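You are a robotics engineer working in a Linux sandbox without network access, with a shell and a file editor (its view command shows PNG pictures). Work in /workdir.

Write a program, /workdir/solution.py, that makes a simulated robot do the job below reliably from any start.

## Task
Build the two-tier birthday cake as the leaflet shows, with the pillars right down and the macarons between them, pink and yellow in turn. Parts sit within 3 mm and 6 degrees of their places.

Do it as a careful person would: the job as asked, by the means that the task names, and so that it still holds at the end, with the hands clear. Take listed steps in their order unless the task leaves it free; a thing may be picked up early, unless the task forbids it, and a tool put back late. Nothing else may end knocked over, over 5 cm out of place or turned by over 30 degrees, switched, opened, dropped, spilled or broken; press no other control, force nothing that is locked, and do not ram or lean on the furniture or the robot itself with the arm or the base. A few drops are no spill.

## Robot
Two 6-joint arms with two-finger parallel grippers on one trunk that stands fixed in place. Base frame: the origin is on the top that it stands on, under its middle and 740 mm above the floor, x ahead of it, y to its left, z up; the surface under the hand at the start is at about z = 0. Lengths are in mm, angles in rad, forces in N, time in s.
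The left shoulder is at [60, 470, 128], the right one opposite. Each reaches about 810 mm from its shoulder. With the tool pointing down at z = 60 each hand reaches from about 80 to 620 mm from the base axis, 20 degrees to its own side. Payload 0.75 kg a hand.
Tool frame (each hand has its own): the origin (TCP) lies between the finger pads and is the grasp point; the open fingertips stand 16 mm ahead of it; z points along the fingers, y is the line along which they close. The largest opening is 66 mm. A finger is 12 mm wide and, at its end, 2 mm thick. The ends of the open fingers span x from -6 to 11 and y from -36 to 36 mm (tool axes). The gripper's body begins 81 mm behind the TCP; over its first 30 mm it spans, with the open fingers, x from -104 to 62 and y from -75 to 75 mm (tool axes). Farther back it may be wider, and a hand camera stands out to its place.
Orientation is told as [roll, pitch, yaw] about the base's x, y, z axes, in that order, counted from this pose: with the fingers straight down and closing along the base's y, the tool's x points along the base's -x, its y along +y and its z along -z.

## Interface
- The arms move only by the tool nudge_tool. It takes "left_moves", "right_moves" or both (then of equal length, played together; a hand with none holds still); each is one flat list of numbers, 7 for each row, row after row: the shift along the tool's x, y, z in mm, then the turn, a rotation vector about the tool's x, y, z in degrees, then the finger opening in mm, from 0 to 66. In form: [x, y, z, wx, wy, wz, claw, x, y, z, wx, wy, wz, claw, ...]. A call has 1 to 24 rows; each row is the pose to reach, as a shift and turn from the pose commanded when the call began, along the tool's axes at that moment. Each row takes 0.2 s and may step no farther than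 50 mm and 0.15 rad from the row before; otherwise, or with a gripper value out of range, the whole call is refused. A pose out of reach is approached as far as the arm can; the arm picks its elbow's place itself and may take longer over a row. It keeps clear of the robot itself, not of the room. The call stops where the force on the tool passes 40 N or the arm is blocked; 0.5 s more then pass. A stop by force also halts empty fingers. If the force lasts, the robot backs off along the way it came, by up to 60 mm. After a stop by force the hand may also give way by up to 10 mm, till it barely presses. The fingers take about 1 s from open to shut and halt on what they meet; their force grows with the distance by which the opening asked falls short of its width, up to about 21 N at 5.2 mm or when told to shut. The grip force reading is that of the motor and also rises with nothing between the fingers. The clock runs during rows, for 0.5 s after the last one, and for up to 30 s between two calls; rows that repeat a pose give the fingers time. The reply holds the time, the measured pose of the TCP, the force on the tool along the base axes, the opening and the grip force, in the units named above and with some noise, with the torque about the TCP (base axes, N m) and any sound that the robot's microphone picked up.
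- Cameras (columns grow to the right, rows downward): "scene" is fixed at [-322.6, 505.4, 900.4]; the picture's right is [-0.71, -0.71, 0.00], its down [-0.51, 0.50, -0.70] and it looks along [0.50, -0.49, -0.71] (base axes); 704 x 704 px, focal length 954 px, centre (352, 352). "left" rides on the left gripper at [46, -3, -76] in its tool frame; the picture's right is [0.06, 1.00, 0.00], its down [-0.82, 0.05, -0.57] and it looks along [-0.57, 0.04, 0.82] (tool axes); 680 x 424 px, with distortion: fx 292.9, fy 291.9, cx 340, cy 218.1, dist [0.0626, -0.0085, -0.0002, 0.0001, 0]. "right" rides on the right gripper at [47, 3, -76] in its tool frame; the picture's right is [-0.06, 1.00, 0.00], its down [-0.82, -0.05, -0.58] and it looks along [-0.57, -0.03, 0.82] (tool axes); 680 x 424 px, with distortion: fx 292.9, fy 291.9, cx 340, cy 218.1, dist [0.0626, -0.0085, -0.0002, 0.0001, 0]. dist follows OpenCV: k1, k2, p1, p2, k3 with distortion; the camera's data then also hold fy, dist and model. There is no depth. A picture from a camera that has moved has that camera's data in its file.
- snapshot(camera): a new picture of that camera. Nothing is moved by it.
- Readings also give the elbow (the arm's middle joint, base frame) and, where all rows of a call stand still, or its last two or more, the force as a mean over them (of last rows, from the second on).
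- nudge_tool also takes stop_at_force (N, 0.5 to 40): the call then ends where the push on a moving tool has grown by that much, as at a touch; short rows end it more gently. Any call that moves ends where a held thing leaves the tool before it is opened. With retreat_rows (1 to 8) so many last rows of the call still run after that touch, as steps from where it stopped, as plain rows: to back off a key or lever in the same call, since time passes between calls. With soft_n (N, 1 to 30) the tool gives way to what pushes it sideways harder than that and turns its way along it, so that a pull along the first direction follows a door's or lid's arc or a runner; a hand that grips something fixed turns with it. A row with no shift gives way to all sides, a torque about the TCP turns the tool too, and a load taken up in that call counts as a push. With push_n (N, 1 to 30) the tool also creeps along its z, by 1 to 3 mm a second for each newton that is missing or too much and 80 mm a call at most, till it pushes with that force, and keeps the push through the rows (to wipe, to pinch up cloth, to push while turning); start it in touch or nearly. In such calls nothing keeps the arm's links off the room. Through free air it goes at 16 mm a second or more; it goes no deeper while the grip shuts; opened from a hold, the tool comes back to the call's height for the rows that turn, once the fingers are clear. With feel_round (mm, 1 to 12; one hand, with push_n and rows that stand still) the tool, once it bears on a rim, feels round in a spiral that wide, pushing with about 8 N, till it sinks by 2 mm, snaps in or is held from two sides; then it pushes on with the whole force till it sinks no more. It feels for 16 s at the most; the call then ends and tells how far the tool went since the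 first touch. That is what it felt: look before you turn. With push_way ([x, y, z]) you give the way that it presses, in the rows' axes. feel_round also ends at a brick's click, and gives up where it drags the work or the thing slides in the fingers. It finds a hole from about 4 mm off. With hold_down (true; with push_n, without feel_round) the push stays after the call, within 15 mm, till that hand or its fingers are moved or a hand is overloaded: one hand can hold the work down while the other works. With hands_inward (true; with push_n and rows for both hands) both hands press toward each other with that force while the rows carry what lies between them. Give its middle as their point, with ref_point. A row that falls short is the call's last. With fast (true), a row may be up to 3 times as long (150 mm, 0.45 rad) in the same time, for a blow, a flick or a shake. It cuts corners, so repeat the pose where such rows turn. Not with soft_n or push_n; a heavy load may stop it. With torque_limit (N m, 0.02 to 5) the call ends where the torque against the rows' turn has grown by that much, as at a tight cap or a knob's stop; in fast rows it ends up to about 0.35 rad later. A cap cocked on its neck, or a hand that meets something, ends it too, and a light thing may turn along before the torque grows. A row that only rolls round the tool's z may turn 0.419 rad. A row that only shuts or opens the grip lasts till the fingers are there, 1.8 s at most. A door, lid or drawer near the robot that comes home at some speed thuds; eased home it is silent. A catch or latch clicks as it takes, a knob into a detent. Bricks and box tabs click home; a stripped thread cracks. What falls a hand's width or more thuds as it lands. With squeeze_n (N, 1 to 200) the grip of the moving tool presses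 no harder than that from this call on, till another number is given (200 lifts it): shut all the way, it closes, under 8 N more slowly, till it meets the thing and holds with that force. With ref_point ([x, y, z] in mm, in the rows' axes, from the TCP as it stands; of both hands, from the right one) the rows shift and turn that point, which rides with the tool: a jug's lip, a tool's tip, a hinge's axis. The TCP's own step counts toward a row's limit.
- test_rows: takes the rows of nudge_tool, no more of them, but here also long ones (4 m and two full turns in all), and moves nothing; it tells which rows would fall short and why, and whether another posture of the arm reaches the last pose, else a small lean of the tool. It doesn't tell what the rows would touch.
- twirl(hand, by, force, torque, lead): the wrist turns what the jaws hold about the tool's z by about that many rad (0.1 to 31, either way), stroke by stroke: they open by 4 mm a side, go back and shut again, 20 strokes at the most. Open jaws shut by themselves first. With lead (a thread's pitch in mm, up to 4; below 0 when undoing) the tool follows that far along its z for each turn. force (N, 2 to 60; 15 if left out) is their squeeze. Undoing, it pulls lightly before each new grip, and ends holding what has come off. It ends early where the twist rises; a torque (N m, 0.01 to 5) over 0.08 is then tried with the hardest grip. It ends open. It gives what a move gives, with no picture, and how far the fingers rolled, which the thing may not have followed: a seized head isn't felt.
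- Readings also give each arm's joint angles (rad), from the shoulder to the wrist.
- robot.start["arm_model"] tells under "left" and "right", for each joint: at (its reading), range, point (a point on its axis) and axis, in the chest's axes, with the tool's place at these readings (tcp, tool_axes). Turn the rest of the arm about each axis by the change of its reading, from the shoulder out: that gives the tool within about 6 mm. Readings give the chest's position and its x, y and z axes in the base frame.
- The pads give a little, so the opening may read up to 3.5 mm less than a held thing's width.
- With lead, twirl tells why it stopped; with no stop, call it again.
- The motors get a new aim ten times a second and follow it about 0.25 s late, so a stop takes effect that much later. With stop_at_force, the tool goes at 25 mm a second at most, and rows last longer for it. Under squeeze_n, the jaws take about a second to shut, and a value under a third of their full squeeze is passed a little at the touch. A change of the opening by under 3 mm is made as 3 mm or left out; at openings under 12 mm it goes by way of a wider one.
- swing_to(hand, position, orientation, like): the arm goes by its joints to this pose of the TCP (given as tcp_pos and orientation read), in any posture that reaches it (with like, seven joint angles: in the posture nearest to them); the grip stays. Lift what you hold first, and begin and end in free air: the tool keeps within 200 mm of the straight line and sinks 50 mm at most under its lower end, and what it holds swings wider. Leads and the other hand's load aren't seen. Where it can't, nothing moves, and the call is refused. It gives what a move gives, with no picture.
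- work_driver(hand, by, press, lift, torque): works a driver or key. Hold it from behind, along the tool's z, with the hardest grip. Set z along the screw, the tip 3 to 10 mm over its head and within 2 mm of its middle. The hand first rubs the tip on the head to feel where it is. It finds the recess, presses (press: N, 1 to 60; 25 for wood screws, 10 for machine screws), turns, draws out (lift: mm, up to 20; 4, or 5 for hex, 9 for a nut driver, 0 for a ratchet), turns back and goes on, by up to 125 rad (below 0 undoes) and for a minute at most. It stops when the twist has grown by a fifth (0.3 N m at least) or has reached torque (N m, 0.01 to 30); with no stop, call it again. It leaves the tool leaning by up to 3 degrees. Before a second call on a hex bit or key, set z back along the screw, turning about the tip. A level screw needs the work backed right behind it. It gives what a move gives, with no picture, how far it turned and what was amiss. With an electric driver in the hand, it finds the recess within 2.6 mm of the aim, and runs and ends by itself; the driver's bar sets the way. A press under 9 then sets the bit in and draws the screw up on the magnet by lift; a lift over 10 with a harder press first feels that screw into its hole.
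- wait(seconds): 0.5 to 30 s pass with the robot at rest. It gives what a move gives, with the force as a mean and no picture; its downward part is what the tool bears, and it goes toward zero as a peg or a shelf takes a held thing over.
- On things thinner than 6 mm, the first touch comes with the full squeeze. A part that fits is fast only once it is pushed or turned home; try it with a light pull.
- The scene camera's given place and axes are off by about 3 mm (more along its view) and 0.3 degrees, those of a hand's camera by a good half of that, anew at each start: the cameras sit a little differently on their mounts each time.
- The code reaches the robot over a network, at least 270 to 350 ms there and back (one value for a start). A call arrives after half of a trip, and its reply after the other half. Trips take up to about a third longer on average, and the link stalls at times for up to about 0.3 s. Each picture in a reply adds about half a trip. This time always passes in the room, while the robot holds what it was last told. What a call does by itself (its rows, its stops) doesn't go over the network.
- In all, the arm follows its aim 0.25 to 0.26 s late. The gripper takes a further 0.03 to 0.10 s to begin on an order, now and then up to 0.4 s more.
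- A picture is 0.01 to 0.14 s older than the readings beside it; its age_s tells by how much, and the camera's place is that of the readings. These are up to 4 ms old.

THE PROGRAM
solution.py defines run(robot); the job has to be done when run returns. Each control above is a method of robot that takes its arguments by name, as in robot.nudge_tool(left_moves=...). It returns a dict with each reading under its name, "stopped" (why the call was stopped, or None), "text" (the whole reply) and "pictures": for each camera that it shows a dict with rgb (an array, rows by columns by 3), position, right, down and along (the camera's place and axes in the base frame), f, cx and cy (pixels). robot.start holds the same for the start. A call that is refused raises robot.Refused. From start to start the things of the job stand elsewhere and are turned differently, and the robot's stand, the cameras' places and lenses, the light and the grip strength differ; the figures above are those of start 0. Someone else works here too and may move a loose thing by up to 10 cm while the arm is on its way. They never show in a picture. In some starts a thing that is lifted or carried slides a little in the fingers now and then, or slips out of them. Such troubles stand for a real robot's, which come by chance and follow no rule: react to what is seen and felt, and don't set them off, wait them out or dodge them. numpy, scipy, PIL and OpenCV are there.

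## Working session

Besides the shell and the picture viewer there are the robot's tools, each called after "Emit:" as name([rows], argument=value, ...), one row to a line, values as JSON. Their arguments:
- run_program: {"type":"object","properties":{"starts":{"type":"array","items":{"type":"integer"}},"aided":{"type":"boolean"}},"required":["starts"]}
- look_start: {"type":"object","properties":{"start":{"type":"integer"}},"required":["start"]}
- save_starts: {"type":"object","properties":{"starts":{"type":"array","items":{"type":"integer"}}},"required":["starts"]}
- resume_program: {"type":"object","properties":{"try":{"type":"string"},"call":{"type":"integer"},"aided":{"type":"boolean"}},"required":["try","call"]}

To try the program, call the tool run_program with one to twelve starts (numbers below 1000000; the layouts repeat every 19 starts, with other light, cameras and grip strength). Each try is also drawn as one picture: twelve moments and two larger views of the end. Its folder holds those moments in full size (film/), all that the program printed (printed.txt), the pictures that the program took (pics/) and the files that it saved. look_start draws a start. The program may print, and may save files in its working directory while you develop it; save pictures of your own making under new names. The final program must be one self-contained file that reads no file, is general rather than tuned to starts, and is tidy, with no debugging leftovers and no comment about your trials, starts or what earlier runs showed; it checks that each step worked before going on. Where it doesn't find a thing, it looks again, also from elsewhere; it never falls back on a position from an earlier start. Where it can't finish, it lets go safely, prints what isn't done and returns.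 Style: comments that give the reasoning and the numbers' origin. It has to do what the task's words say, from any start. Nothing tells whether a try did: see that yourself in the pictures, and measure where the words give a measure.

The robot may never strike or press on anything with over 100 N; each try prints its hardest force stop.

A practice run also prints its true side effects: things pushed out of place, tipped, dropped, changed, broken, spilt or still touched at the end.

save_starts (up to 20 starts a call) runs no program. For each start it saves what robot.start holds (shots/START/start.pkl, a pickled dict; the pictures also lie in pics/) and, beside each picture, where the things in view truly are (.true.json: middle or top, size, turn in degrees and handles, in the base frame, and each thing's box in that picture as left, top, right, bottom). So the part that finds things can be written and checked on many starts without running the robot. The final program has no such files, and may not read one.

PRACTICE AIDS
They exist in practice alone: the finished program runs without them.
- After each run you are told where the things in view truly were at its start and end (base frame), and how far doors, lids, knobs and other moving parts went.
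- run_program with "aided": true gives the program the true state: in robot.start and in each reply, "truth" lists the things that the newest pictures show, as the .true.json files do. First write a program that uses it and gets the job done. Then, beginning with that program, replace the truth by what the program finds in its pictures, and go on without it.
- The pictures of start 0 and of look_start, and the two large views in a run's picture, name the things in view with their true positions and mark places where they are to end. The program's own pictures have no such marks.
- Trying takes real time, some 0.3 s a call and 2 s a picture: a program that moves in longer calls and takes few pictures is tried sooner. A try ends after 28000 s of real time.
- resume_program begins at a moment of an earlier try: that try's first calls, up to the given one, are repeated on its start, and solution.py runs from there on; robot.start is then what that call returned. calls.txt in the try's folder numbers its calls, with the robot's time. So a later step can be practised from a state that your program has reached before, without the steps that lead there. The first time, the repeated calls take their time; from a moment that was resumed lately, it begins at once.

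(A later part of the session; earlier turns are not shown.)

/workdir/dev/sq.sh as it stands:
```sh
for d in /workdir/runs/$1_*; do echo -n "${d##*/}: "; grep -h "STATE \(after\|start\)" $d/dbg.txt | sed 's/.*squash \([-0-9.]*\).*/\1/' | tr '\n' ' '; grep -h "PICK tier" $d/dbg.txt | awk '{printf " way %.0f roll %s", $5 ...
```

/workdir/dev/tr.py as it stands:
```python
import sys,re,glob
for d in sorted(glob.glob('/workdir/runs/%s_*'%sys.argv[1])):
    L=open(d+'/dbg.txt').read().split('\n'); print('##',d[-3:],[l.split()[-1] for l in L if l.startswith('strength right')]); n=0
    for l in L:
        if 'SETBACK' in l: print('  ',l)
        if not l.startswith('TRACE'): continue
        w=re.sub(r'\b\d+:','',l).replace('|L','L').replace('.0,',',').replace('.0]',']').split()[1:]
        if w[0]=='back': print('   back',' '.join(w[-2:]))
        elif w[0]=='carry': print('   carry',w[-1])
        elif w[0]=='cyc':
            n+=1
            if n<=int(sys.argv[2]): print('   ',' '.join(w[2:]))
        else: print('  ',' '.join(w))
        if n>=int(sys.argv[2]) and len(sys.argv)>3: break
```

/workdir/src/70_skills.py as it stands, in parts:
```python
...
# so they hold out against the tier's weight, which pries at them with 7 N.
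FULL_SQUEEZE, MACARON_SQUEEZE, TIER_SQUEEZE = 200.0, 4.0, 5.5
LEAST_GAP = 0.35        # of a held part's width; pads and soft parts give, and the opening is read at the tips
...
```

Emit:
run_program(starts=[95,85,90,84,88,100], aided=true)

```text
start 95: the program ran to its end; ended at 464 s after 180 calls; force stops 0; side effects: none; picture: runs/069_start95/film.png
truly, at the start (base frame, mm): large blue cake middle [265.0, -46.0, 35.0], turned -90.0 degrees; white cake pillar middle [96.0, 230.0, 59.0], turned -125.0 degrees; white cake pillar middle [70.0, 193.0, 59.0], turned -125.0 degrees; white cake pillar middle [44.0, 156.0, 59.0], turned -125.0 degrees; pink macaron middle [67.0, -107.0, 11.0], turned -16.0 degrees; yellow macaron middle [204.0, -205.0, 11.0], turned -86.0 degrees; pink macaron middle [261.0, -478.0, 11.0], turned -76.0 degrees; yellow macaron middle [214.0, -386.0, 11.0], turned 76.0 degrees; small white cake middle [299.0, -274.0, 69.0], turned -106.0 degrees; red candle middle [327.0, 275.0, 45.0], turned -64.0 degrees; red candle middle [345.0, 239.0, 45.0], turned -64.0 degrees; red candle middle [380.0, 167.0, 45.0], turned -64.0 degrees; red candle middle [398.0, 131.0, 45.0], turned -64.0 degrees; gold star topper middle [211.0, 407.0, 6.0], turned 178.0 degrees; steel riser ring middle [299.0, -274.0, 25.0], turned -106.0 degrees; cake leaflet middle [552.0, -142.0, 133.0], turned -93.0 degrees
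truly, at the end (base frame, mm): large blue cake middle [220.0, 31.0, 35.0], turned -91.0 degrees; white cake pillar middle [96.0, 230.0, 59.0], turned -125.0 degrees; white cake pillar middle [70.0, 193.0, 59.0], turned -125.0 degrees; white cake pillar middle [44.0, 156.0, 59.0], turned -125.0 degrees; white cake pillar middle [18.0, 119.0, 59.0], turned -125.0 degrees; pink macaron middle [67.0, -107.0, 11.0], turned -16.0 degrees; yellow macaron middle [204.0, -205.0, 11.0], turned -86.0 degrees; pink macaron middle [261.0, -478.0, 11.0], turned -76.0 degrees; yellow macaron middle [214.0, -386.0, 11.0], turned 76.0 degrees; small white cake middle [299.0, -273.0, 69.0], turned -106.0 degrees; red candle middle [327.0, 275.0, 45.0], turned -64.0 degrees; red candle middle [345.0, 239.0, 45.0], turned -64.0 degrees; red candle middle [380.0, 167.0, 45.0], turned -64.0 degrees; red candle middle [398.0, 131.0, 45.0], turned -64.0 degrees; gold star topper middle [211.0, 407.0, 6.0], turned 178.0 degrees; steel riser ring middle [299.0, -274.0, 25.0], turned -106.0 degrees

start 85: the program ran to its end; ended at 464 s after 184 calls; force stops 0; side effects: none; picture: runs/069_start85/film.png
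truly, at the start (base frame, mm): large blue cake middle [350.0, 57.0, 35.0], turned -88.0 degrees; white cake pillar middle [203.0, 370.0, 59.0], turned -80.0 degrees; white cake pillar middle [211.0, 326.0, 59.0], turned -80.0 degrees; white cake pillar middle [219.0, 282.0, 59.0], turned -80.0 degrees; white cake pillar middle [227.0, 238.0, 59.0], turned -80.0 degrees; pink macaron middle [169.0, -30.0, 11.0], turned 86.0 degrees; yellow macaron middle [221.0, -125.0, 11.0], turned -88.0 degrees; pink macaron middle [208.0, -304.0, 11.0], turned -112.0 degrees; yellow macaron middle [346.0, -294.0, 11.0], turned -81.0 degrees; small white cake middle [387.0, -197.0, 69.0], turned -127.0 degrees; red candle middle [358.0, 431.0, 45.0], turned -92.0 degrees; red candle middle [357.0, 391.0, 45.0], turned -92.0 degrees; red candle middle [355.0, 311.0, 45.0], turned -92.0 degrees; red candle middle [353.0, 271.0, 45.0], turned -92.0 degrees; gold star topper middle [475.0, 270.0, 6.0], turned 174.0 degrees; candle block middle [356.0, 351.0, 13.0], turned -92.0 degrees
truly, at the end (base frame, mm): large blue cake middle [350.0, 57.0, 35.0], turned -88.0 degrees; white cake pillar middle [203.0, 370.0, 59.0], turned -80.0 degrees; white cake pillar middle [211.0, 326.0, 59.0], turned -80.0 degrees; white cake pillar middle [219.0, 282.0, 59.0], turned -80.0 degrees; white cake pillar middle [227.0, 238.0, 59.0], turned -80.0 degrees; pink macaron middle [169.0, -30.0, 11.0], turned 86.0 degrees; yellow macaron middle [221.0, -125.0, 11.0], turned -88.0 degrees; pink macaron middle [208.0, -304.0, 11.0], turned -112.0 degrees; yellow macaron middle [346.0, -294.0, 11.0], turned -81.0 degrees; small white cake middle [396.0, -192.0, 72.0], turned -127.0 degrees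; red candle middle [358.0, 431.0, 45.0], turned -92.0 degrees; red candle middle [357.0, 391.0, 45.0], turned -92.0 degrees; red candle middle [355.0, 311.0, 45.0], turned -92.0 degrees; red candle middle [353.0, 271.0, 45.0], turned -92.0 degrees; gold star topper middle [475.0, 270.0, 6.0], turned 174.0 degrees; pillar block middle [215.0, 304.0, 18.0], turned -80.0 degrees

start 90: the program ran to its end; ended at 459 s after 183 calls; force stops 0; side effects: none; picture: runs/069_start90/film.png
truly, at the start (base frame, mm): large blue cake middle [203.0, -37.0, 35.0], turned -95.0 degrees; white cake pillar middle [157.0, 299.0, 59.0], turned -115.0 degrees; white cake pillar middle [138.0, 258.0, 59.0], turned -115.0 degrees; white cake pillar middle [119.0, 217.0, 59.0], turned -115.0 degrees; white cake pillar middle [100.0, 176.0, 59.0], turned -115.0 degrees; pink macaron middle [-1.0, -113.0, 11.0], turned 38.0 degrees; yellow macaron middle [219.0, -240.0, 11.0], turned -93.0 degrees; pink macaron middle [139.0, -298.0, 11.0], turned -95.0 degrees; yellow macaron middle [62.0, -284.0, 11.0], turned 136.0 degrees; small white cake middle [253.0, -330.0, 69.0], turned -114.0 degrees; red candle middle [255.0, 308.0, 45.0], turned -81.0 degrees; red candle middle [261.0, 269.0, 45.0], turned -75.0 degrees; red candle middle [274.0, 189.0, 45.0], turned -81.0 degrees; red candle middle [280.0, 150.0, 45.0], turned -81.0 degrees; gold star topper middle [342.0, 265.0, 6.0], turned -38.0 degrees; cake leaflet middle [479.0, 13.0, 133.0], turned -98.0 degrees
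truly, at the end (base frame, mm): large blue cake middle [203.0, -37.0, 35.0], turned -95.0 degrees; white cake pillar middle [157.0, 299.0, 59.0], turned -115.0 degrees; white cake pillar middle [138.0, 258.0, 59.0], turned -115.0 degrees; white cake pillar middle [119.0, 217.0, 59.0], turned -115.0 degrees; white cake pillar middle [100.0, 176.0, 59.0], turned -115.0 degrees; pink macaron middle [-1.0, -113.0, 11.0], turned 38.0 degrees; yellow macaron middle [219.0, -240.0, 11.0], turned -93.0 degrees; pink macaron middle [139.0, -298.0, 11.0], turned -95.0 degrees; yellow macaron middle [62.0, -284.0, 11.0], turned 136.0 degrees; small white cake middle [254.0, -330.0, 69.0], turned -114.0 degrees; red candle middle [255.0, 308.0, 45.0], turned -81.0 degrees; red candle middle [261.0, 269.0, 45.0], turned -75.0 degrees; red candle middle [274.0, 189.0, 45.0], turned -81.0 degrees; red candle middle [280.0, 150.0, 45.0], turned -81.0 degrees; gold star topper middle [342.0, 265.0, 6.0], turned -38.0 degrees; steel riser ring middle [253.0, -333.0, 25.0], turned -113.0 degrees

start 84: the program ran to its end; ended at 467 s after 187 calls; force stops 0; side effects: none; picture: runs/069_start84/film.png
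truly, at the start (base frame, mm): large blue cake middle [310.0, 0.0, 35.0], turned -90.0 degrees; white cake pillar middle [169.0, 345.0, 59.0], turned -92.0 degrees; white cake pillar middle [168.0, 300.0, 59.0], turned -92.0 degrees; white cake pillar middle [166.0, 255.0, 59.0], turned -92.0 degrees; white cake pillar middle [164.0, 210.0, 59.0], turned -92.0 degrees; pink macaron middle [122.0, -129.0, 11.0], turned -169.0 degrees; yellow macaron middle [159.0, -238.0, 11.0], turned -95.0 degrees; pink macaron middle [119.0, -348.0, 11.0], turned -79.0 degrees; yellow macaron middle [210.0, -335.0, 11.0], turned -124.0 degrees; small white cake middle [329.0, -261.0, 69.0], turned -113.0 degrees; red candle middle [393.0, 324.0, 45.0], turned -117.0 degrees; red candle middle [375.0, 288.0, 45.0], turned -117.0 degrees; red candle middle [339.0, 217.0, 45.0], turned -117.0 degrees; red candle middle [321.0, 181.0, 45.0], turned -117.0 degrees; gold star topper middle [268.0, 311.0, 6.0], turned 163.0 degrees; candle block middle [357.0, 252.0, 13.0], turned -117.0 degrees
truly, at the end (base frame, mm): large blue cake middle [310.0, 0.0, 35.0], turned -90.0 degrees; white cake pillar middle [169.0, 345.0, 59.0], turned -92.0 degrees; white cake pillar middle [168.0, 300.0, 59.0], turned -92.0 degrees; white cake pillar middle [166.0, 255.0, 59.0], turned -92.0 degrees; white cake pillar middle [164.0, 210.0, 59.0], turned -92.0 degrees; pink macaron middle [122.0, -129.0, 11.0], turned -169.0 degrees; yellow macaron middle [159.0, -238.0, 11.0], turned -95.0 degrees; pink macaron middle [119.0, -348.0, 11.0], turned -79.0 degrees; yellow macaron middle [210.0, -335.0, 11.0], turned -124.0 degrees; small white cake middle [329.0, -262.0, 69.0], turned -113.0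 degrees; red candle middle [393.0, 324.0, 45.0], turned -117.0 degrees; red candle middle [375.0, 288.0, 45.0], turned -117.0 degrees; red candle middle [339.0, 217.0, 45.0], turned -117.0 degrees; red candle middle [321.0, 181.0, 45.0], turned -117.0 degrees; gold star topper middle [268.0, 311.0, 6.0], turned 163.0 degrees; steel riser ring middle [329.0, -261.0, 25.0], turned -113.0 degrees

start 88: the program ran to its end; ended at 456 s after 183 calls; force stops 0; side effects: tc upper broken; picture: runs/069_start88/film.png
truly, at the start (base frame, mm): large blue cake middle [316.0, -49.0, 35.0], turned -91.0 degrees; white cake pillar middle [148.0, 204.0, 59.0], turned -108.0 degrees; white cake pillar middle [135.0, 161.0, 59.0], turned -108.0 degrees; white cake pillar middle [121.0, 118.0, 59.0], turned -108.0 degrees; white cake pillar middle [107.0, 75.0, 59.0], turned -108.0 degrees; pink macaron middle [190.0, -224.0, 11.0], turned -85.0 degrees; yellow macaron middle [226.0, -297.0, 11.0], turned -102.0 degrees; pink macaron middle [296.0, -384.0, 11.0], turned -87.0 degrees; yellow macaron middle [120.0, -315.0, 11.0], turned -73.0 degrees; small white cake middle [390.0, -312.0, 69.0], turned -89.0 degrees; red candle middle [265.0, 276.0, 45.0], turned -90.0 degrees; red candle middle [265.0, 236.0, 45.0], turned -90.0 degrees; red candle middle [264.0, 156.0, 45.0], turned -90.0 degrees; red candle middle [264.0, 116.0, 45.0], turned -90.0 degrees; gold star topper middle [388.0, 296.0, 6.0], turned 58.0 degrees; candle block middle [265.0, 196.0, 13.0], turned -90.0 degrees
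truly, at the end (base frame, mm): large blue cake middle [316.0, -49.0, 35.0], turned -91.0 degrees; white cake pillar middle [148.0, 204.0, 59.0], turned -108.0 degrees; white cake pillar middle [135.0, 161.0, 59.0], turned -108.0 degrees; white cake pillar middle [121.0, 118.0, 59.0], turned -108.0 degrees; white cake pillar middle [107.0, 75.0, 59.0], turned -108.0 degrees; pink macaron middle [190.0, -224.0, 11.0], turned -85.0 degrees; yellow macaron middle [226.0, -297.0, 11.0], turned -102.0 degrees; pink macaron middle [296.0, -384.0, 11.0], turned -87.0 degrees; yellow macaron middle [120.0, -315.0, 11.0], turned -73.0 degrees; small white cake middle [388.0, -306.0, 72.0], turned -89.0 degrees; red candle middle [265.0, 276.0, 45.0], turned -90.0 degrees; red candle middle [265.0, 236.0, 45.0], turned -90.0 degrees; red candle middle [264.0, 156.0, 45.0], turned -90.0 degrees; red candle middle [264.0, 116.0, 45.0], turned -90.0 degrees; gold star topper middle [388.0, 296.0, 6.0], turned 58.0 degrees; steel riser ring middle [391.0, -313.0, 25.0], turned -88.0 degrees

start 100: the program ran to its end; ended at 462 s after 184 calls; force stops 0; side effects: none; picture: runs/069_start100/film.png
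truly, at the start (base frame, mm): large blue cake middle [223.0, 12.0, 35.0], turned -90.0 degrees; white cake pillar middle [133.0, 321.0, 59.0], turned -60.0 degrees; white cake pillar middle [156.0, 282.0, 59.0], turned -60.0 degrees; white cake pillar middle [179.0, 243.0, 59.0], turned -60.0 degrees; white cake pillar middle [202.0, 204.0, 59.0], turned -60.0 degrees; pink macaron middle [119.0, -168.0, 11.0], turned -81.0 degrees; yellow macaron middle [236.0, -153.0, 11.0], turned 92.0 degrees; pink macaron middle [61.0, -297.0, 11.0], turned -10.0 degrees; yellow macaron middle [289.0, -360.0, 11.0], turned -66.0 degrees; small white cake middle [277.0, -246.0, 69.0], turned -93.0 degrees; red candle middle [283.0, 365.0, 45.0], turned -85.0 degrees; red candle middle [286.0, 326.0, 45.0], turned -85.0 degrees; red candle middle [293.0, 246.0, 45.0], turned -85.0 degrees; red candle middle [297.0, 206.0, 45.0], turned -85.0 degrees; gold star topper middle [393.0, 118.0, 6.0], turned -39.0 degrees; cake leaflet middle [544.0, -50.0, 133.0], turned -89.0 degrees
truly, at the end (base frame, mm): large blue cake middle [223.0, 12.0, 35.0], turned -90.0 degrees; white cake pillar middle [133.0, 321.0, 59.0], turned -60.0 degrees; white cake pillar middle [156.0, 282.0, 59.0], turned -60.0 degrees; white cake pillar middle [179.0, 243.0, 59.0], turned -60.0 degrees; white cake pillar middle [202.0, 204.0, 59.0], turned -60.0 degrees; pink macaron middle [119.0, -168.0, 11.0], turned -81.0 degrees; yellow macaron middle [236.0, -153.0, 11.0], turned 92.0 degrees; pink macaron middle [61.0, -297.0, 11.0], turned -10.0 degrees; yellow macaron middle [289.0, -360.0, 11.0], turned -66.0 degrees; small white cake middle [274.0, -241.0, 72.0], turned -93.0 degrees; red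 candle middle [283.0, 365.0, 45.0], turned -85.0 degrees; red candle middle [286.0, 326.0, 45.0], turned -85.0 degrees; red candle middle [293.0, 246.0, 45.0], turned -85.0 degrees; red candle middle [297.0, 206.0, 45.0], turned -85.0 degrees; gold star topper middle [393.0, 118.0, 6.0], turned -39.0 degrees; candle block middle [290.0, 286.0, 13.0], turned -85.0 degrees
```

```bash
cd /workdir; python3 dev/tr.py 069 3 | grep -v back | sed 's/L200.0.*L5/L5/'; sh dev/sq.sh 069
```

```text
## 100 ['24.4']
   pick L5.5 13.5/3.0 12.4/4.4 13.3/7.0 12.4/4.0 10.9/3.3 11.1/3.4 10.2/4.9 11.1/7.6 11.1/7.6 11.1/7.3
   depth true 20.1 seen 19.9 tilt 3 squash 0.21
   carry 11.2/7.5
   pick L5.5 12.9/4.3 12.6/3.1 12.0/7.1 11.5/5.0 10.2/4.7 10.0/3.8 10.0/3.9 10.9/7.3 11.1/7.8 11.1/7.9
   depth true 19.3 seen 19.7 tilt 4 squash 0.22
   carry 11.1/8.1
## t84 ['22.6']
   pick L5.5 12.8/4.9 12.2/3.6 13.3/6.7 12.5/4.2 10.1/4.1 9.3/4.2 9.6/5.2 10.1/7.4 10.1/7.1 10.1/7.8
   depth true 23.3 seen 21.7 tilt 0 squash 0.20
   carry 10.1/8.1
   pick L5.5 12.5/4.4 12.2/3.9 13.3/7.5 12.2/3.4 10.4/4.2 9.3/4.8 9.6/5.2 10.1/7.8 10.1/7.7 10.1/7.8
   depth true 23.2 seen 20.3 tilt 0 squash 0.21
   carry 10.4/7.8
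## t85 ['20.3']
   pick L5.5 12.9/9.7 12.1/4.4 12.9/6.4 12.1/4.7 10.9/3.3 9.8/3.7 10.1/4.1 11.3/7.6 11.3/7.7 11.3/7.4
   depth true 21.0 seen 20.8 tilt 4 squash 0.20
   carry 11.3/7.6
   pick L5.5 12.9/4.4 12.5/3.3 12.9/7.5 11.7/4.3 10.5/3.4 9.8/3.4 10.1/4.4 10.9/8.1 12.1/7.1 12.1/7.5
   depth true 22.7 seen 20.3 tilt 11 squash 0.21
   carry 12.5/6.3
## t88 ['24.0']
   pick L5.5 12.5/4.6 12.3/4.4 13.1/6.5 12.3/4.3 10.1/4.4 8.9/4.2 9.1/4.6 9.9/7.2 9.9/7.1 9.9/6.8
   depth true 23.4 seen 22.7 tilt 0 squash 0.21
   carry 9.9/7.4
   pick L5.5 12.5/4.0 11.0/5.1 11.8/7.9 11.2/6.1 10.4/2.6 9.7/4.5 9.7/4.4 10.6/7.4 10.8/8.2 10.8/7.8
   depth true 18.7 seen 18.9 tilt 4 squash 0.25
   carry 11.2/7.7
## t90 ['18.7']
   pick L5.5 13.0/4.5 11.9/4.3 13.0/7.1 12.2/5.5 11.2/4.1 10.1/3.2 10.1/5.7 10.4/7.5 10.4/7.3 10.4/7.6
   depth true 23.6 seen 20.0 tilt 0 squash 0.18
   carry 10.4/7.5
   pick L5.5 13.0/4.8 12.6/3.6 14.0/6.5 12.6/3.5 10.8/4.5 10.4/4.0 10.1/5.7 10.8/7.4 10.8/7.9 10.8/7.6
   depth true 24.1 seen 20.8 tilt 2 squash 0.18
   carry 10.8/8.1
## t95 ['20.2']
   pick L5.5 13.2/3.1 12.0/4.3 13.0/6.7 12.2/4.9 10.1/5.4 9.6/2.8 10.1/4.5 11.0/7.5 11.0/7.1 11.0/7.6
   depth true 20.7 seen 21.7 tilt 3 squash 0.18
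   carry 11.0/7.9
   pick L5.5 13.0/4.4 12.5/3.5 13.9/6.8 12.5/3.8 10.6/5.0 9.6/3.9 9.8/4.9 11.5/6.3 12.0/7.4 12.0/7.3
   depth true 19.4 seen 20.3 tilt 5 squash 0.18
   carry 12.0/7.3
069_start100: -0.000 0.017 0.046  way 86 roll 0.9999999999999998 way 86 roll 0.9999999999999998
069_start84: -0.000 0.031 0.029  way 82 roll 0.9999999999999998 way -37 roll 0.9999999999999998
069_start85: -0.000 0.028 0.035  way 68 roll 1.0000000000000002 way -39 roll 1.0
069_start88: -0.000 0.047 0.081  way 91 roll 0.9999999999999998 way 91 roll 0.9999999999999998
069_start90: -0.000 -0.003 0.004  way 82 roll 0.9999999999999998 way 83 roll 0.9999999999999997
069_start95: -0.000 0.015 0.009  way -1 roll -1.0000000000000002 way 89 roll 1.0000000000000002
```

```bash
cd /workdir; sed -i 's/200.0, 4.0, 5.5/200.0, 4.0, 4.7/' src/70_skills.py; ./build.sh dev/e35.py
```

```text
2332 solution.py
```

Emit:
run_program(starts=[95,85,90,84,88,100], aided=true)

```text
start 95: the program ran to its end; ended at 458 s after 179 calls; force stops 0; side effects: none; picture: runs/070_start95/film.png
truly, at the start (base frame, mm): large blue cake middle [265.0, -46.0, 35.0], turned -90.0 degrees; white cake pillar middle [96.0, 230.0, 59.0], turned -125.0 degrees; white cake pillar middle [70.0, 193.0, 59.0], turned -125.0 degrees; white cake pillar middle [44.0, 156.0, 59.0], turned -125.0 degrees; pink macaron middle [67.0, -107.0, 11.0], turned -16.0 degrees; yellow macaron middle [204.0, -205.0, 11.0], turned -86.0 degrees; pink macaron middle [261.0, -478.0, 11.0], turned -76.0 degrees; yellow macaron middle [214.0, -386.0, 11.0], turned 76.0 degrees; small white cake middle [299.0, -274.0, 69.0], turned -106.0 degrees; red candle middle [327.0, 275.0, 45.0], turned -64.0 degrees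; red candle middle [345.0, 239.0, 45.0], turned -64.0 degrees; red candle middle [380.0, 167.0, 45.0], turned -64.0 degrees; red candle middle [398.0, 131.0, 45.0], turned -64.0 degrees; gold star topper middle [211.0, 407.0, 6.0], turned 178.0 degrees; steel riser ring middle [299.0, -274.0, 25.0], turned -106.0 degrees; cake leaflet middle [552.0, -142.0, 133.0], turned -93.0 degrees
truly, at the end (base frame, mm): large blue cake middle [265.0, -46.0, 35.0], turned -90.0 degrees; white cake pillar middle [96.0, 230.0, 59.0], turned -125.0 degrees; white cake pillar middle [70.0, 193.0, 59.0], turned -125.0 degrees; white cake pillar middle [44.0, 156.0, 59.0], turned -125.0 degrees; white cake pillar middle [18.0, 119.0, 59.0], turned -125.0 degrees; pink macaron middle [67.0, -107.0, 11.0], turned -16.0 degrees; yellow macaron middle [204.0, -205.0, 11.0], turned -86.0 degrees; pink macaron middle [261.0, -478.0, 11.0], turned -76.0 degrees; yellow macaron middle [214.0, -386.0, 11.0], turned 76.0 degrees; small white cake middle [301.0, -275.0, 69.0], turned -106.0 degrees; red candle middle [327.0, 275.0, 45.0], turned -64.0 degrees; red candle middle [345.0, 239.0, 45.0], turned -64.0 degrees; red candle middle [380.0, 167.0, 45.0], turned -64.0 degrees; red candle middle [398.0, 131.0, 45.0], turned -64.0 degrees; gold star topper middle [211.0, 407.0, 6.0], turned 178.0 degrees; steel riser ring middle [300.0, -275.0, 25.0], turned -106.0 degrees

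start 85: the program ran to its end; ended at 457 s after 181 calls; force stops 0; side effects: none; picture: runs/070_start85/film.png
truly, at the start (base frame, mm): large blue cake middle [350.0, 57.0, 35.0], turned -88.0 degrees; white cake pillar middle [203.0, 370.0, 59.0], turned -80.0 degrees; white cake pillar middle [211.0, 326.0, 59.0], turned -80.0 degrees; white cake pillar middle [219.0, 282.0, 59.0], turned -80.0 degrees; white cake pillar middle [227.0, 238.0, 59.0], turned -80.0 degrees; pink macaron middle [169.0, -30.0, 11.0], turned 86.0 degrees; yellow macaron middle [221.0, -125.0, 11.0], turned -88.0 degrees; pink macaron middle [208.0, -304.0, 11.0], turned -112.0 degrees; yellow macaron middle [346.0, -294.0, 11.0], turned -81.0 degrees; small white cake middle [387.0, -197.0, 69.0], turned -127.0 degrees; red candle middle [358.0, 431.0, 45.0], turned -92.0 degrees; red candle middle [357.0, 391.0, 45.0], turned -92.0 degrees; red candle middle [355.0, 311.0, 45.0], turned -92.0 degrees; red candle middle [353.0, 271.0, 45.0], turned -92.0 degrees; gold star topper middle [475.0, 270.0, 6.0], turned 174.0 degrees; candle block middle [356.0, 351.0, 13.0], turned -92.0 degrees
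truly, at the end (base frame, mm): large blue cake middle [350.0, 57.0, 35.0], turned -88.0 degrees; white cake pillar middle [203.0, 370.0, 59.0], turned -80.0 degrees; white cake pillar middle [211.0, 326.0, 59.0], turned -80.0 degrees; white cake pillar middle [219.0, 282.0, 59.0], turned -80.0 degrees; white cake pillar middle [227.0, 238.0, 59.0], turned -80.0 degrees; pink macaron middle [169.0, -30.0, 11.0], turned 86.0 degrees; yellow macaron middle [221.0, -125.0, 11.0], turned -88.0 degrees; pink macaron middle [208.0, -304.0, 11.0], turned -112.0 degrees; yellow macaron middle [346.0, -294.0, 11.0], turned -81.0 degrees; small white cake middle [394.0, -197.0, 72.0], turned -130.0 degrees; red candle middle [358.0, 431.0, 45.0], turned -92.0 degrees; red candle middle [357.0, 391.0, 45.0], turned -92.0 degrees; red candle middle [355.0, 311.0, 45.0], turned -92.0 degrees; red candle middle [353.0, 271.0, 45.0], turned -92.0 degrees; gold star topper middle [475.0, 270.0, 6.0], turned 174.0 degrees; pillar block middle [215.0, 304.0, 18.0], turned -80.0 degrees

start 90: the program ran to its end; ended at 460 s after 183 calls; force stops 0; side effects: none; picture: runs/070_start90/film.png
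truly, at the start (base frame, mm): large blue cake middle [203.0, -37.0, 35.0], turned -95.0 degrees; white cake pillar middle [157.0, 299.0, 59.0], turned -115.0 degrees; white cake pillar middle [138.0, 258.0, 59.0], turned -115.0 degrees; white cake pillar middle [119.0, 217.0, 59.0], turned -115.0 degrees; white cake pillar middle [100.0, 176.0, 59.0], turned -115.0 degrees; pink macaron middle [-1.0, -113.0, 11.0], turned 38.0 degrees; yellow macaron middle [219.0, -240.0, 11.0], turned -93.0 degrees; pink macaron middle [139.0, -298.0, 11.0], turned -95.0 degrees; yellow macaron middle [62.0, -284.0, 11.0], turned 136.0 degrees; small white cake middle [253.0, -330.0, 69.0], turned -114.0 degrees; red candle middle [255.0, 308.0, 45.0], turned -81.0 degrees; red candle middle [261.0, 269.0, 45.0], turned -75.0 degrees; red candle middle [274.0, 189.0, 45.0], turned -81.0 degrees; red candle middle [280.0, 150.0, 45.0], turned -81.0 degrees; gold star topper middle [342.0, 265.0, 6.0], turned -38.0 degrees; cake leaflet middle [479.0, 13.0, 133.0], turned -98.0 degrees
truly, at the end (base frame, mm): large blue cake middle [203.0, -37.0, 35.0], turned -95.0 degrees; white cake pillar middle [157.0, 299.0, 59.0], turned -115.0 degrees; white cake pillar middle [138.0, 258.0, 59.0], turned -115.0 degrees; white cake pillar middle [119.0, 217.0, 59.0], turned -115.0 degrees; white cake pillar middle [100.0, 176.0, 59.0], turned -115.0 degrees; pink macaron middle [-1.0, -113.0, 11.0], turned 38.0 degrees; yellow macaron middle [219.0, -240.0, 11.0], turned -93.0 degrees; pink macaron middle [139.0, -298.0, 11.0], turned -95.0 degrees; yellow macaron middle [62.0, -284.0, 11.0], turned 136.0 degrees; small white cake middle [255.0, -330.0, 69.0], turned -117.0 degrees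; red candle middle [255.0, 308.0, 45.0], turned -81.0 degrees; red candle middle [261.0, 269.0, 45.0], turned -75.0 degrees; red candle middle [274.0, 189.0, 45.0], turned -81.0 degrees; red candle middle [280.0, 150.0, 45.0], turned -81.0 degrees; gold star topper middle [342.0, 265.0, 6.0], turned -38.0 degrees; steel riser ring middle [254.0, -331.0, 25.0], turned -114.0 degrees

start 84: the program ran to its end; ended at 447 s after 181 calls; force stops 0; side effects: none; picture: runs/070_start84/film.png
truly, at the start (base frame, mm): large blue cake middle [310.0, 0.0, 35.0], turned -90.0 degrees; white cake pillar middle [169.0, 345.0, 59.0], turned -92.0 degrees; white cake pillar middle [168.0, 300.0, 59.0], turned -92.0 degrees; white cake pillar middle [166.0, 255.0, 59.0], turned -92.0 degrees; white cake pillar middle [164.0, 210.0, 59.0], turned -92.0 degrees; pink macaron middle [122.0, -129.0, 11.0], turned -169.0 degrees; yellow macaron middle [159.0, -238.0, 11.0], turned -95.0 degrees; pink macaron middle [119.0, -348.0, 11.0], turned -79.0 degrees; yellow macaron middle [210.0, -335.0, 11.0], turned -124.0 degrees; small white cake middle [329.0, -261.0, 69.0], turned -113.0 degrees; red candle middle [393.0, 324.0, 45.0], turned -117.0 degrees; red candle middle [375.0, 288.0, 45.0], turned -117.0 degrees; red candle middle [339.0, 217.0, 45.0], turned -117.0 degrees; red candle middle [321.0, 181.0, 45.0], turned -117.0 degrees; gold star topper middle [268.0, 311.0, 6.0], turned 163.0 degrees; candle block middle [357.0, 252.0, 13.0], turned -117.0 degrees
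truly, at the end (base frame, mm): large blue cake middle [310.0, 0.0, 35.0], turned -90.0 degrees; white cake pillar middle [169.0, 345.0, 59.0], turned -92.0 degrees; white cake pillar middle [168.0, 300.0, 59.0], turned -92.0 degrees; white cake pillar middle [166.0, 255.0, 59.0], turned -92.0 degrees; white cake pillar middle [164.0, 210.0, 59.0], turned -92.0 degrees; pink macaron middle [122.0, -129.0, 11.0], turned -169.0 degrees; yellow macaron middle [159.0, -238.0, 11.0], turned -95.0 degrees; pink macaron middle [119.0, -348.0, 11.0], turned -79.0 degrees; yellow macaron middle [210.0, -335.0, 11.0], turned -124.0 degrees; small white cake middle [330.0, -260.0, 69.0], turned -112.0 degrees; red candle middle [393.0, 324.0, 45.0], turned -117.0 degrees; red candle middle [375.0, 288.0, 45.0], turned -117.0 degrees; red candle middle [339.0, 217.0, 45.0], turned -117.0 degrees; red candle middle [321.0, 181.0, 45.0], turned -117.0 degrees; gold star topper middle [268.0, 311.0, 6.0], turned 163.0 degrees; steel riser ring middle [329.0, -261.0, 25.0], turned -113.0 degrees

start 88: the program ran to its end; ended at 463 s after 187 calls; force stops 0; side effects: none; picture: runs/070_start88/film.png
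truly, at the start (base frame, mm): large blue cake middle [316.0, -49.0, 35.0], turned -91.0 degrees; white cake pillar middle [148.0, 204.0, 59.0], turned -108.0 degrees; white cake pillar middle [135.0, 161.0, 59.0], turned -108.0 degrees; white cake pillar middle [121.0, 118.0, 59.0], turned -108.0 degrees; white cake pillar middle [107.0, 75.0, 59.0], turned -108.0 degrees; pink macaron middle [190.0, -224.0, 11.0], turned -85.0 degrees; yellow macaron middle [226.0, -297.0, 11.0], turned -102.0 degrees; pink macaron middle [296.0, -384.0, 11.0], turned -87.0 degrees; yellow macaron middle [120.0, -315.0, 11.0], turned -73.0 degrees; small white cake middle [390.0, -312.0, 69.0], turned -89.0 degrees; red candle middle [265.0, 276.0, 45.0], turned -90.0 degrees; red candle middle [265.0, 236.0, 45.0], turned -90.0 degrees; red candle middle [264.0, 156.0, 45.0], turned -90.0 degrees; red candle middle [264.0, 116.0, 45.0], turned -90.0 degrees; gold star topper middle [388.0, 296.0, 6.0], turned 58.0 degrees; candle block middle [265.0, 196.0, 13.0], turned -90.0 degrees
truly, at the end (base frame, mm): large blue cake middle [316.0, -49.0, 35.0], turned -91.0 degrees; white cake pillar middle [148.0, 204.0, 59.0], turned -108.0 degrees; white cake pillar middle [135.0, 161.0, 59.0], turned -108.0 degrees; white cake pillar middle [121.0, 118.0, 59.0], turned -108.0 degrees; white cake pillar middle [107.0, 75.0, 59.0], turned -108.0 degrees; pink macaron middle [190.0, -224.0, 11.0], turned -85.0 degrees; yellow macaron middle [226.0, -297.0, 11.0], turned -102.0 degrees; pink macaron middle [296.0, -384.0, 11.0], turned -87.0 degrees; yellow macaron middle [120.0, -315.0, 11.0], turned -73.0 degrees; small white cake middle [390.0, -307.0, 69.0], turned -88.0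 degrees; red candle middle [265.0, 276.0, 45.0], turned -90.0 degrees; red candle middle [265.0, 236.0, 45.0], turned -90.0 degrees; red candle middle [264.0, 156.0, 45.0], turned -90.0 degrees; red candle middle [264.0, 116.0, 45.0], turned -90.0 degrees; gold star topper middle [388.0, 296.0, 6.0], turned 58.0 degrees; steel riser ring middle [390.0, -312.0, 25.0], turned -89.0 degrees

start 100: the program ran to its end; ended at 459 s after 184 calls; force stops 0; side effects: tc upper broken; picture: runs/070_start100/film.png
truly, at the start (base frame, mm): large blue cake middle [223.0, 12.0, 35.0], turned -90.0 degrees; white cake pillar middle [133.0, 321.0, 59.0], turned -60.0 degrees; white cake pillar middle [156.0, 282.0, 59.0], turned -60.0 degrees; white cake pillar middle [179.0, 243.0, 59.0], turned -60.0 degrees; white cake pillar middle [202.0, 204.0, 59.0], turned -60.0 degrees; pink macaron middle [119.0, -168.0, 11.0], turned -81.0 degrees; yellow macaron middle [236.0, -153.0, 11.0], turned 92.0 degrees; pink macaron middle [61.0, -297.0, 11.0], turned -10.0 degrees; yellow macaron middle [289.0, -360.0, 11.0], turned -66.0 degrees; small white cake middle [277.0, -246.0, 69.0], turned -93.0 degrees; red candle middle [283.0, 365.0, 45.0], turned -85.0 degrees; red candle middle [286.0, 326.0, 45.0], turned -85.0 degrees; red candle middle [293.0, 246.0, 45.0], turned -85.0 degrees; red candle middle [297.0, 206.0, 45.0], turned -85.0 degrees; gold star topper middle [393.0, 118.0, 6.0], turned -39.0 degrees; cake leaflet middle [544.0, -50.0, 133.0], turned -89.0 degrees
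truly, at the end (base frame, mm): large blue cake middle [223.0, 12.0, 35.0], turned -90.0 degrees; white cake pillar middle [133.0, 321.0, 59.0], turned -60.0 degrees; white cake pillar middle [156.0, 282.0, 59.0], turned -60.0 degrees; white cake pillar middle [179.0, 243.0, 59.0], turned -60.0 degrees; white cake pillar middle [202.0, 204.0, 59.0], turned -60.0 degrees; pink macaron middle [119.0, -168.0, 11.0], turned -81.0 degrees; yellow macaron middle [236.0, -153.0, 11.0], turned 92.0 degrees; pink macaron middle [61.0, -297.0, 11.0], turned -10.0 degrees; yellow macaron middle [289.0, -360.0, 11.0], turned -66.0 degrees; small white cake middle [270.0, -236.0, 71.0], turned -90.0 degrees; red candle middle [283.0, 365.0, 45.0], turned -85.0 degrees; red candle middle [286.0, 326.0, 45.0], turned -85.0 degrees; red candle middle [293.0, 246.0, 45.0], turned -85.0 degrees; red candle middle [297.0, 206.0, 45.0], turned -85.0 degrees; gold star topper middle [393.0, 118.0, 6.0], turned -39.0 degrees; candle block middle [290.0, 286.0, 13.0], turned -85.0 degrees
```

```bash
cd /workdir; python3 dev/tr.py 070 3 | grep -v back | sed 's/L200.0.*L4/L4/'; sh dev/sq.sh 070
```

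```text
## 100 ['24.3']
   pick L4.7 13.3/3.7 12.4/3.1 13.3/6.8 12.4/4.4 11.4/2.7 11.5/2.4 10.9/2.4 11.8/5.7 12.3/7.0 12.3/6.6
   depth true 19.1 seen 20.0 tilt 6 squash 0.17
   carry 12.3/6.7
   pick L4.7 13.5/3.0 13.0/2.0 14.4/6.7 12.9/3.0 11.8/1.9 11.1/2.6 10.9/3.5 11.8/6.4 13.3/7.5 13.3/6.6
   depth true 16.4 seen 17.5 tilt 15 squash 0.20
   trouble L4.7 13.3/7.1 13.3/7.2 13.3/7.6 13.3/7.3 13.3/7.2 13.3/7.1 18.9/6.4
   !!! SETBACK 1 the top tier is not held well
## t84 ['23.6']
   pick L4.7 13.3/4.3 12.8/3.0 13.9/6.4 12.8/3.3 11.0/2.9 10.4/3.1 10.7/3.6 12.2/5.1 12.8/6.8 12.8/6.5
   depth true 21.3 seen 20.9 tilt 7 squash 0.17
   carry 12.8/7.0
   pick L4.7 12.5/3.5 12.5/3.5 14.5/6.0 13.0/2.9 11.6/2.2 10.7/2.4 10.7/3.2 11.9/6.7 13.0/6.7 13.0/6.4
   depth true 22.4 seen 19.8 tilt 7 squash 0.17
   carry 13.0/6.7
## t85 ['20.3']
   pick L4.7 13.3/2.9 12.5/3.5 14.4/6.3 12.5/4.1 10.9/3.4 10.1/4.3 10.1/4.1 11.7/6.9 12.9/7.0 12.9/7.1
   depth true 20.2 seen 21.3 tilt 7 squash 0.18
   carry 12.9/6.7
   pick L4.7 12.9/4.6 12.5/3.4 14.0/6.7 12.9/2.6 10.9/4.0 9.8/4.9 9.8/4.5 11.3/6.3 12.5/6.7 12.9/6.9
   depth true 19.7 seen 20.9 tilt 8 squash 0.18
   carry 12.9/6.4
## t88 ['24.0']
   pick L4.7 12.5/3.6 12.5/4.1 13.7/6.8 12.5/3.1 11.6/2.6 10.6/1.9 10.6/3.6 11.8/7.6 12.7/6.4 12.7/7.3
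   depth true 20.0 seen 19.3 tilt 7 squash 0.17
   carry 12.9/6.8
   pick L4.7 12.9/3.9 12.7/3.7 13.9/6.8 11.6/4.3 11.0/2.3 10.1/2.8 10.3/3.7 11.2/6.8 12.3/6.9 12.5/7.1
   depth true 18.6 seen 17.7 tilt 8 squash 0.20
   carry 12.5/7.3
## t90 ['18.8']
   pick L4.7 13.0/4.4 12.6/3.7 14.0/7.0 13.0/3.7 11.2/4.1 10.8/2.6 10.4/4.7 11.5/6.6 12.6/6.7 13.0/6.5
   depth true 22.9 seen 19.4 tilt 6 squash 0.16
   carry 13.0/6.7
   pick L4.7 13.3/4.7 13.0/3.5 14.4/6.3 12.6/4.5 11.2/3.1 10.4/4.0 10.4/4.3 11.9/5.8 12.6/6.7 12.6/6.9
   depth true 23.3 seen 20.8 tilt 6 squash 0.17
   carry 12.6/6.5
## t95 ['20.2']
   pick L4.7 13.0/4.1 12.5/3.3 14.6/6.4 13.2/3.0 11.3/2.7 10.3/2.4 10.6/3.5 12.0/5.5 13.9/6.1 13.9/6.8
   depth true 18.3 seen 19.8 tilt 10 squash 0.17
   carry 13.9/7.2
   pick L4.7 13.0/4.3 12.5/3.5 14.4/6.3 12.5/3.2 11.0/2.5 10.1/3.0 10.6/4.0 11.5/5.6 13.2/6.6 13.2/6.8
   depth true 19.3 seen 20.8 tilt 8 squash 0.16
   carry 13.9/6.1
070_start100: -0.000 0.006 0.056  way 86 roll 0.9999999999999999 way 87 roll 0.9999999999999999
070_start84: -0.000 0.002 0.001  way 82 roll 0.9999999999999999 way 69 roll 0.9999999999999999
070_start85: -0.000 0.003 0.016  way 68 roll 0.9999999999999998 way 66 roll 0.9999999999999998
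070_start88: -0.000 0.013 0.040  way 91 roll 1.0000000000000002 way 91 roll 1.0000000000000004
070_start90: -0.000 -0.005 -0.002  way 82 roll 1.0 way 82 roll 1.0000000000000002
070_start95: -0.000 -0.001 -0.000  way -1 roll -0.9999999999999999 way 88 roll 1.0
```

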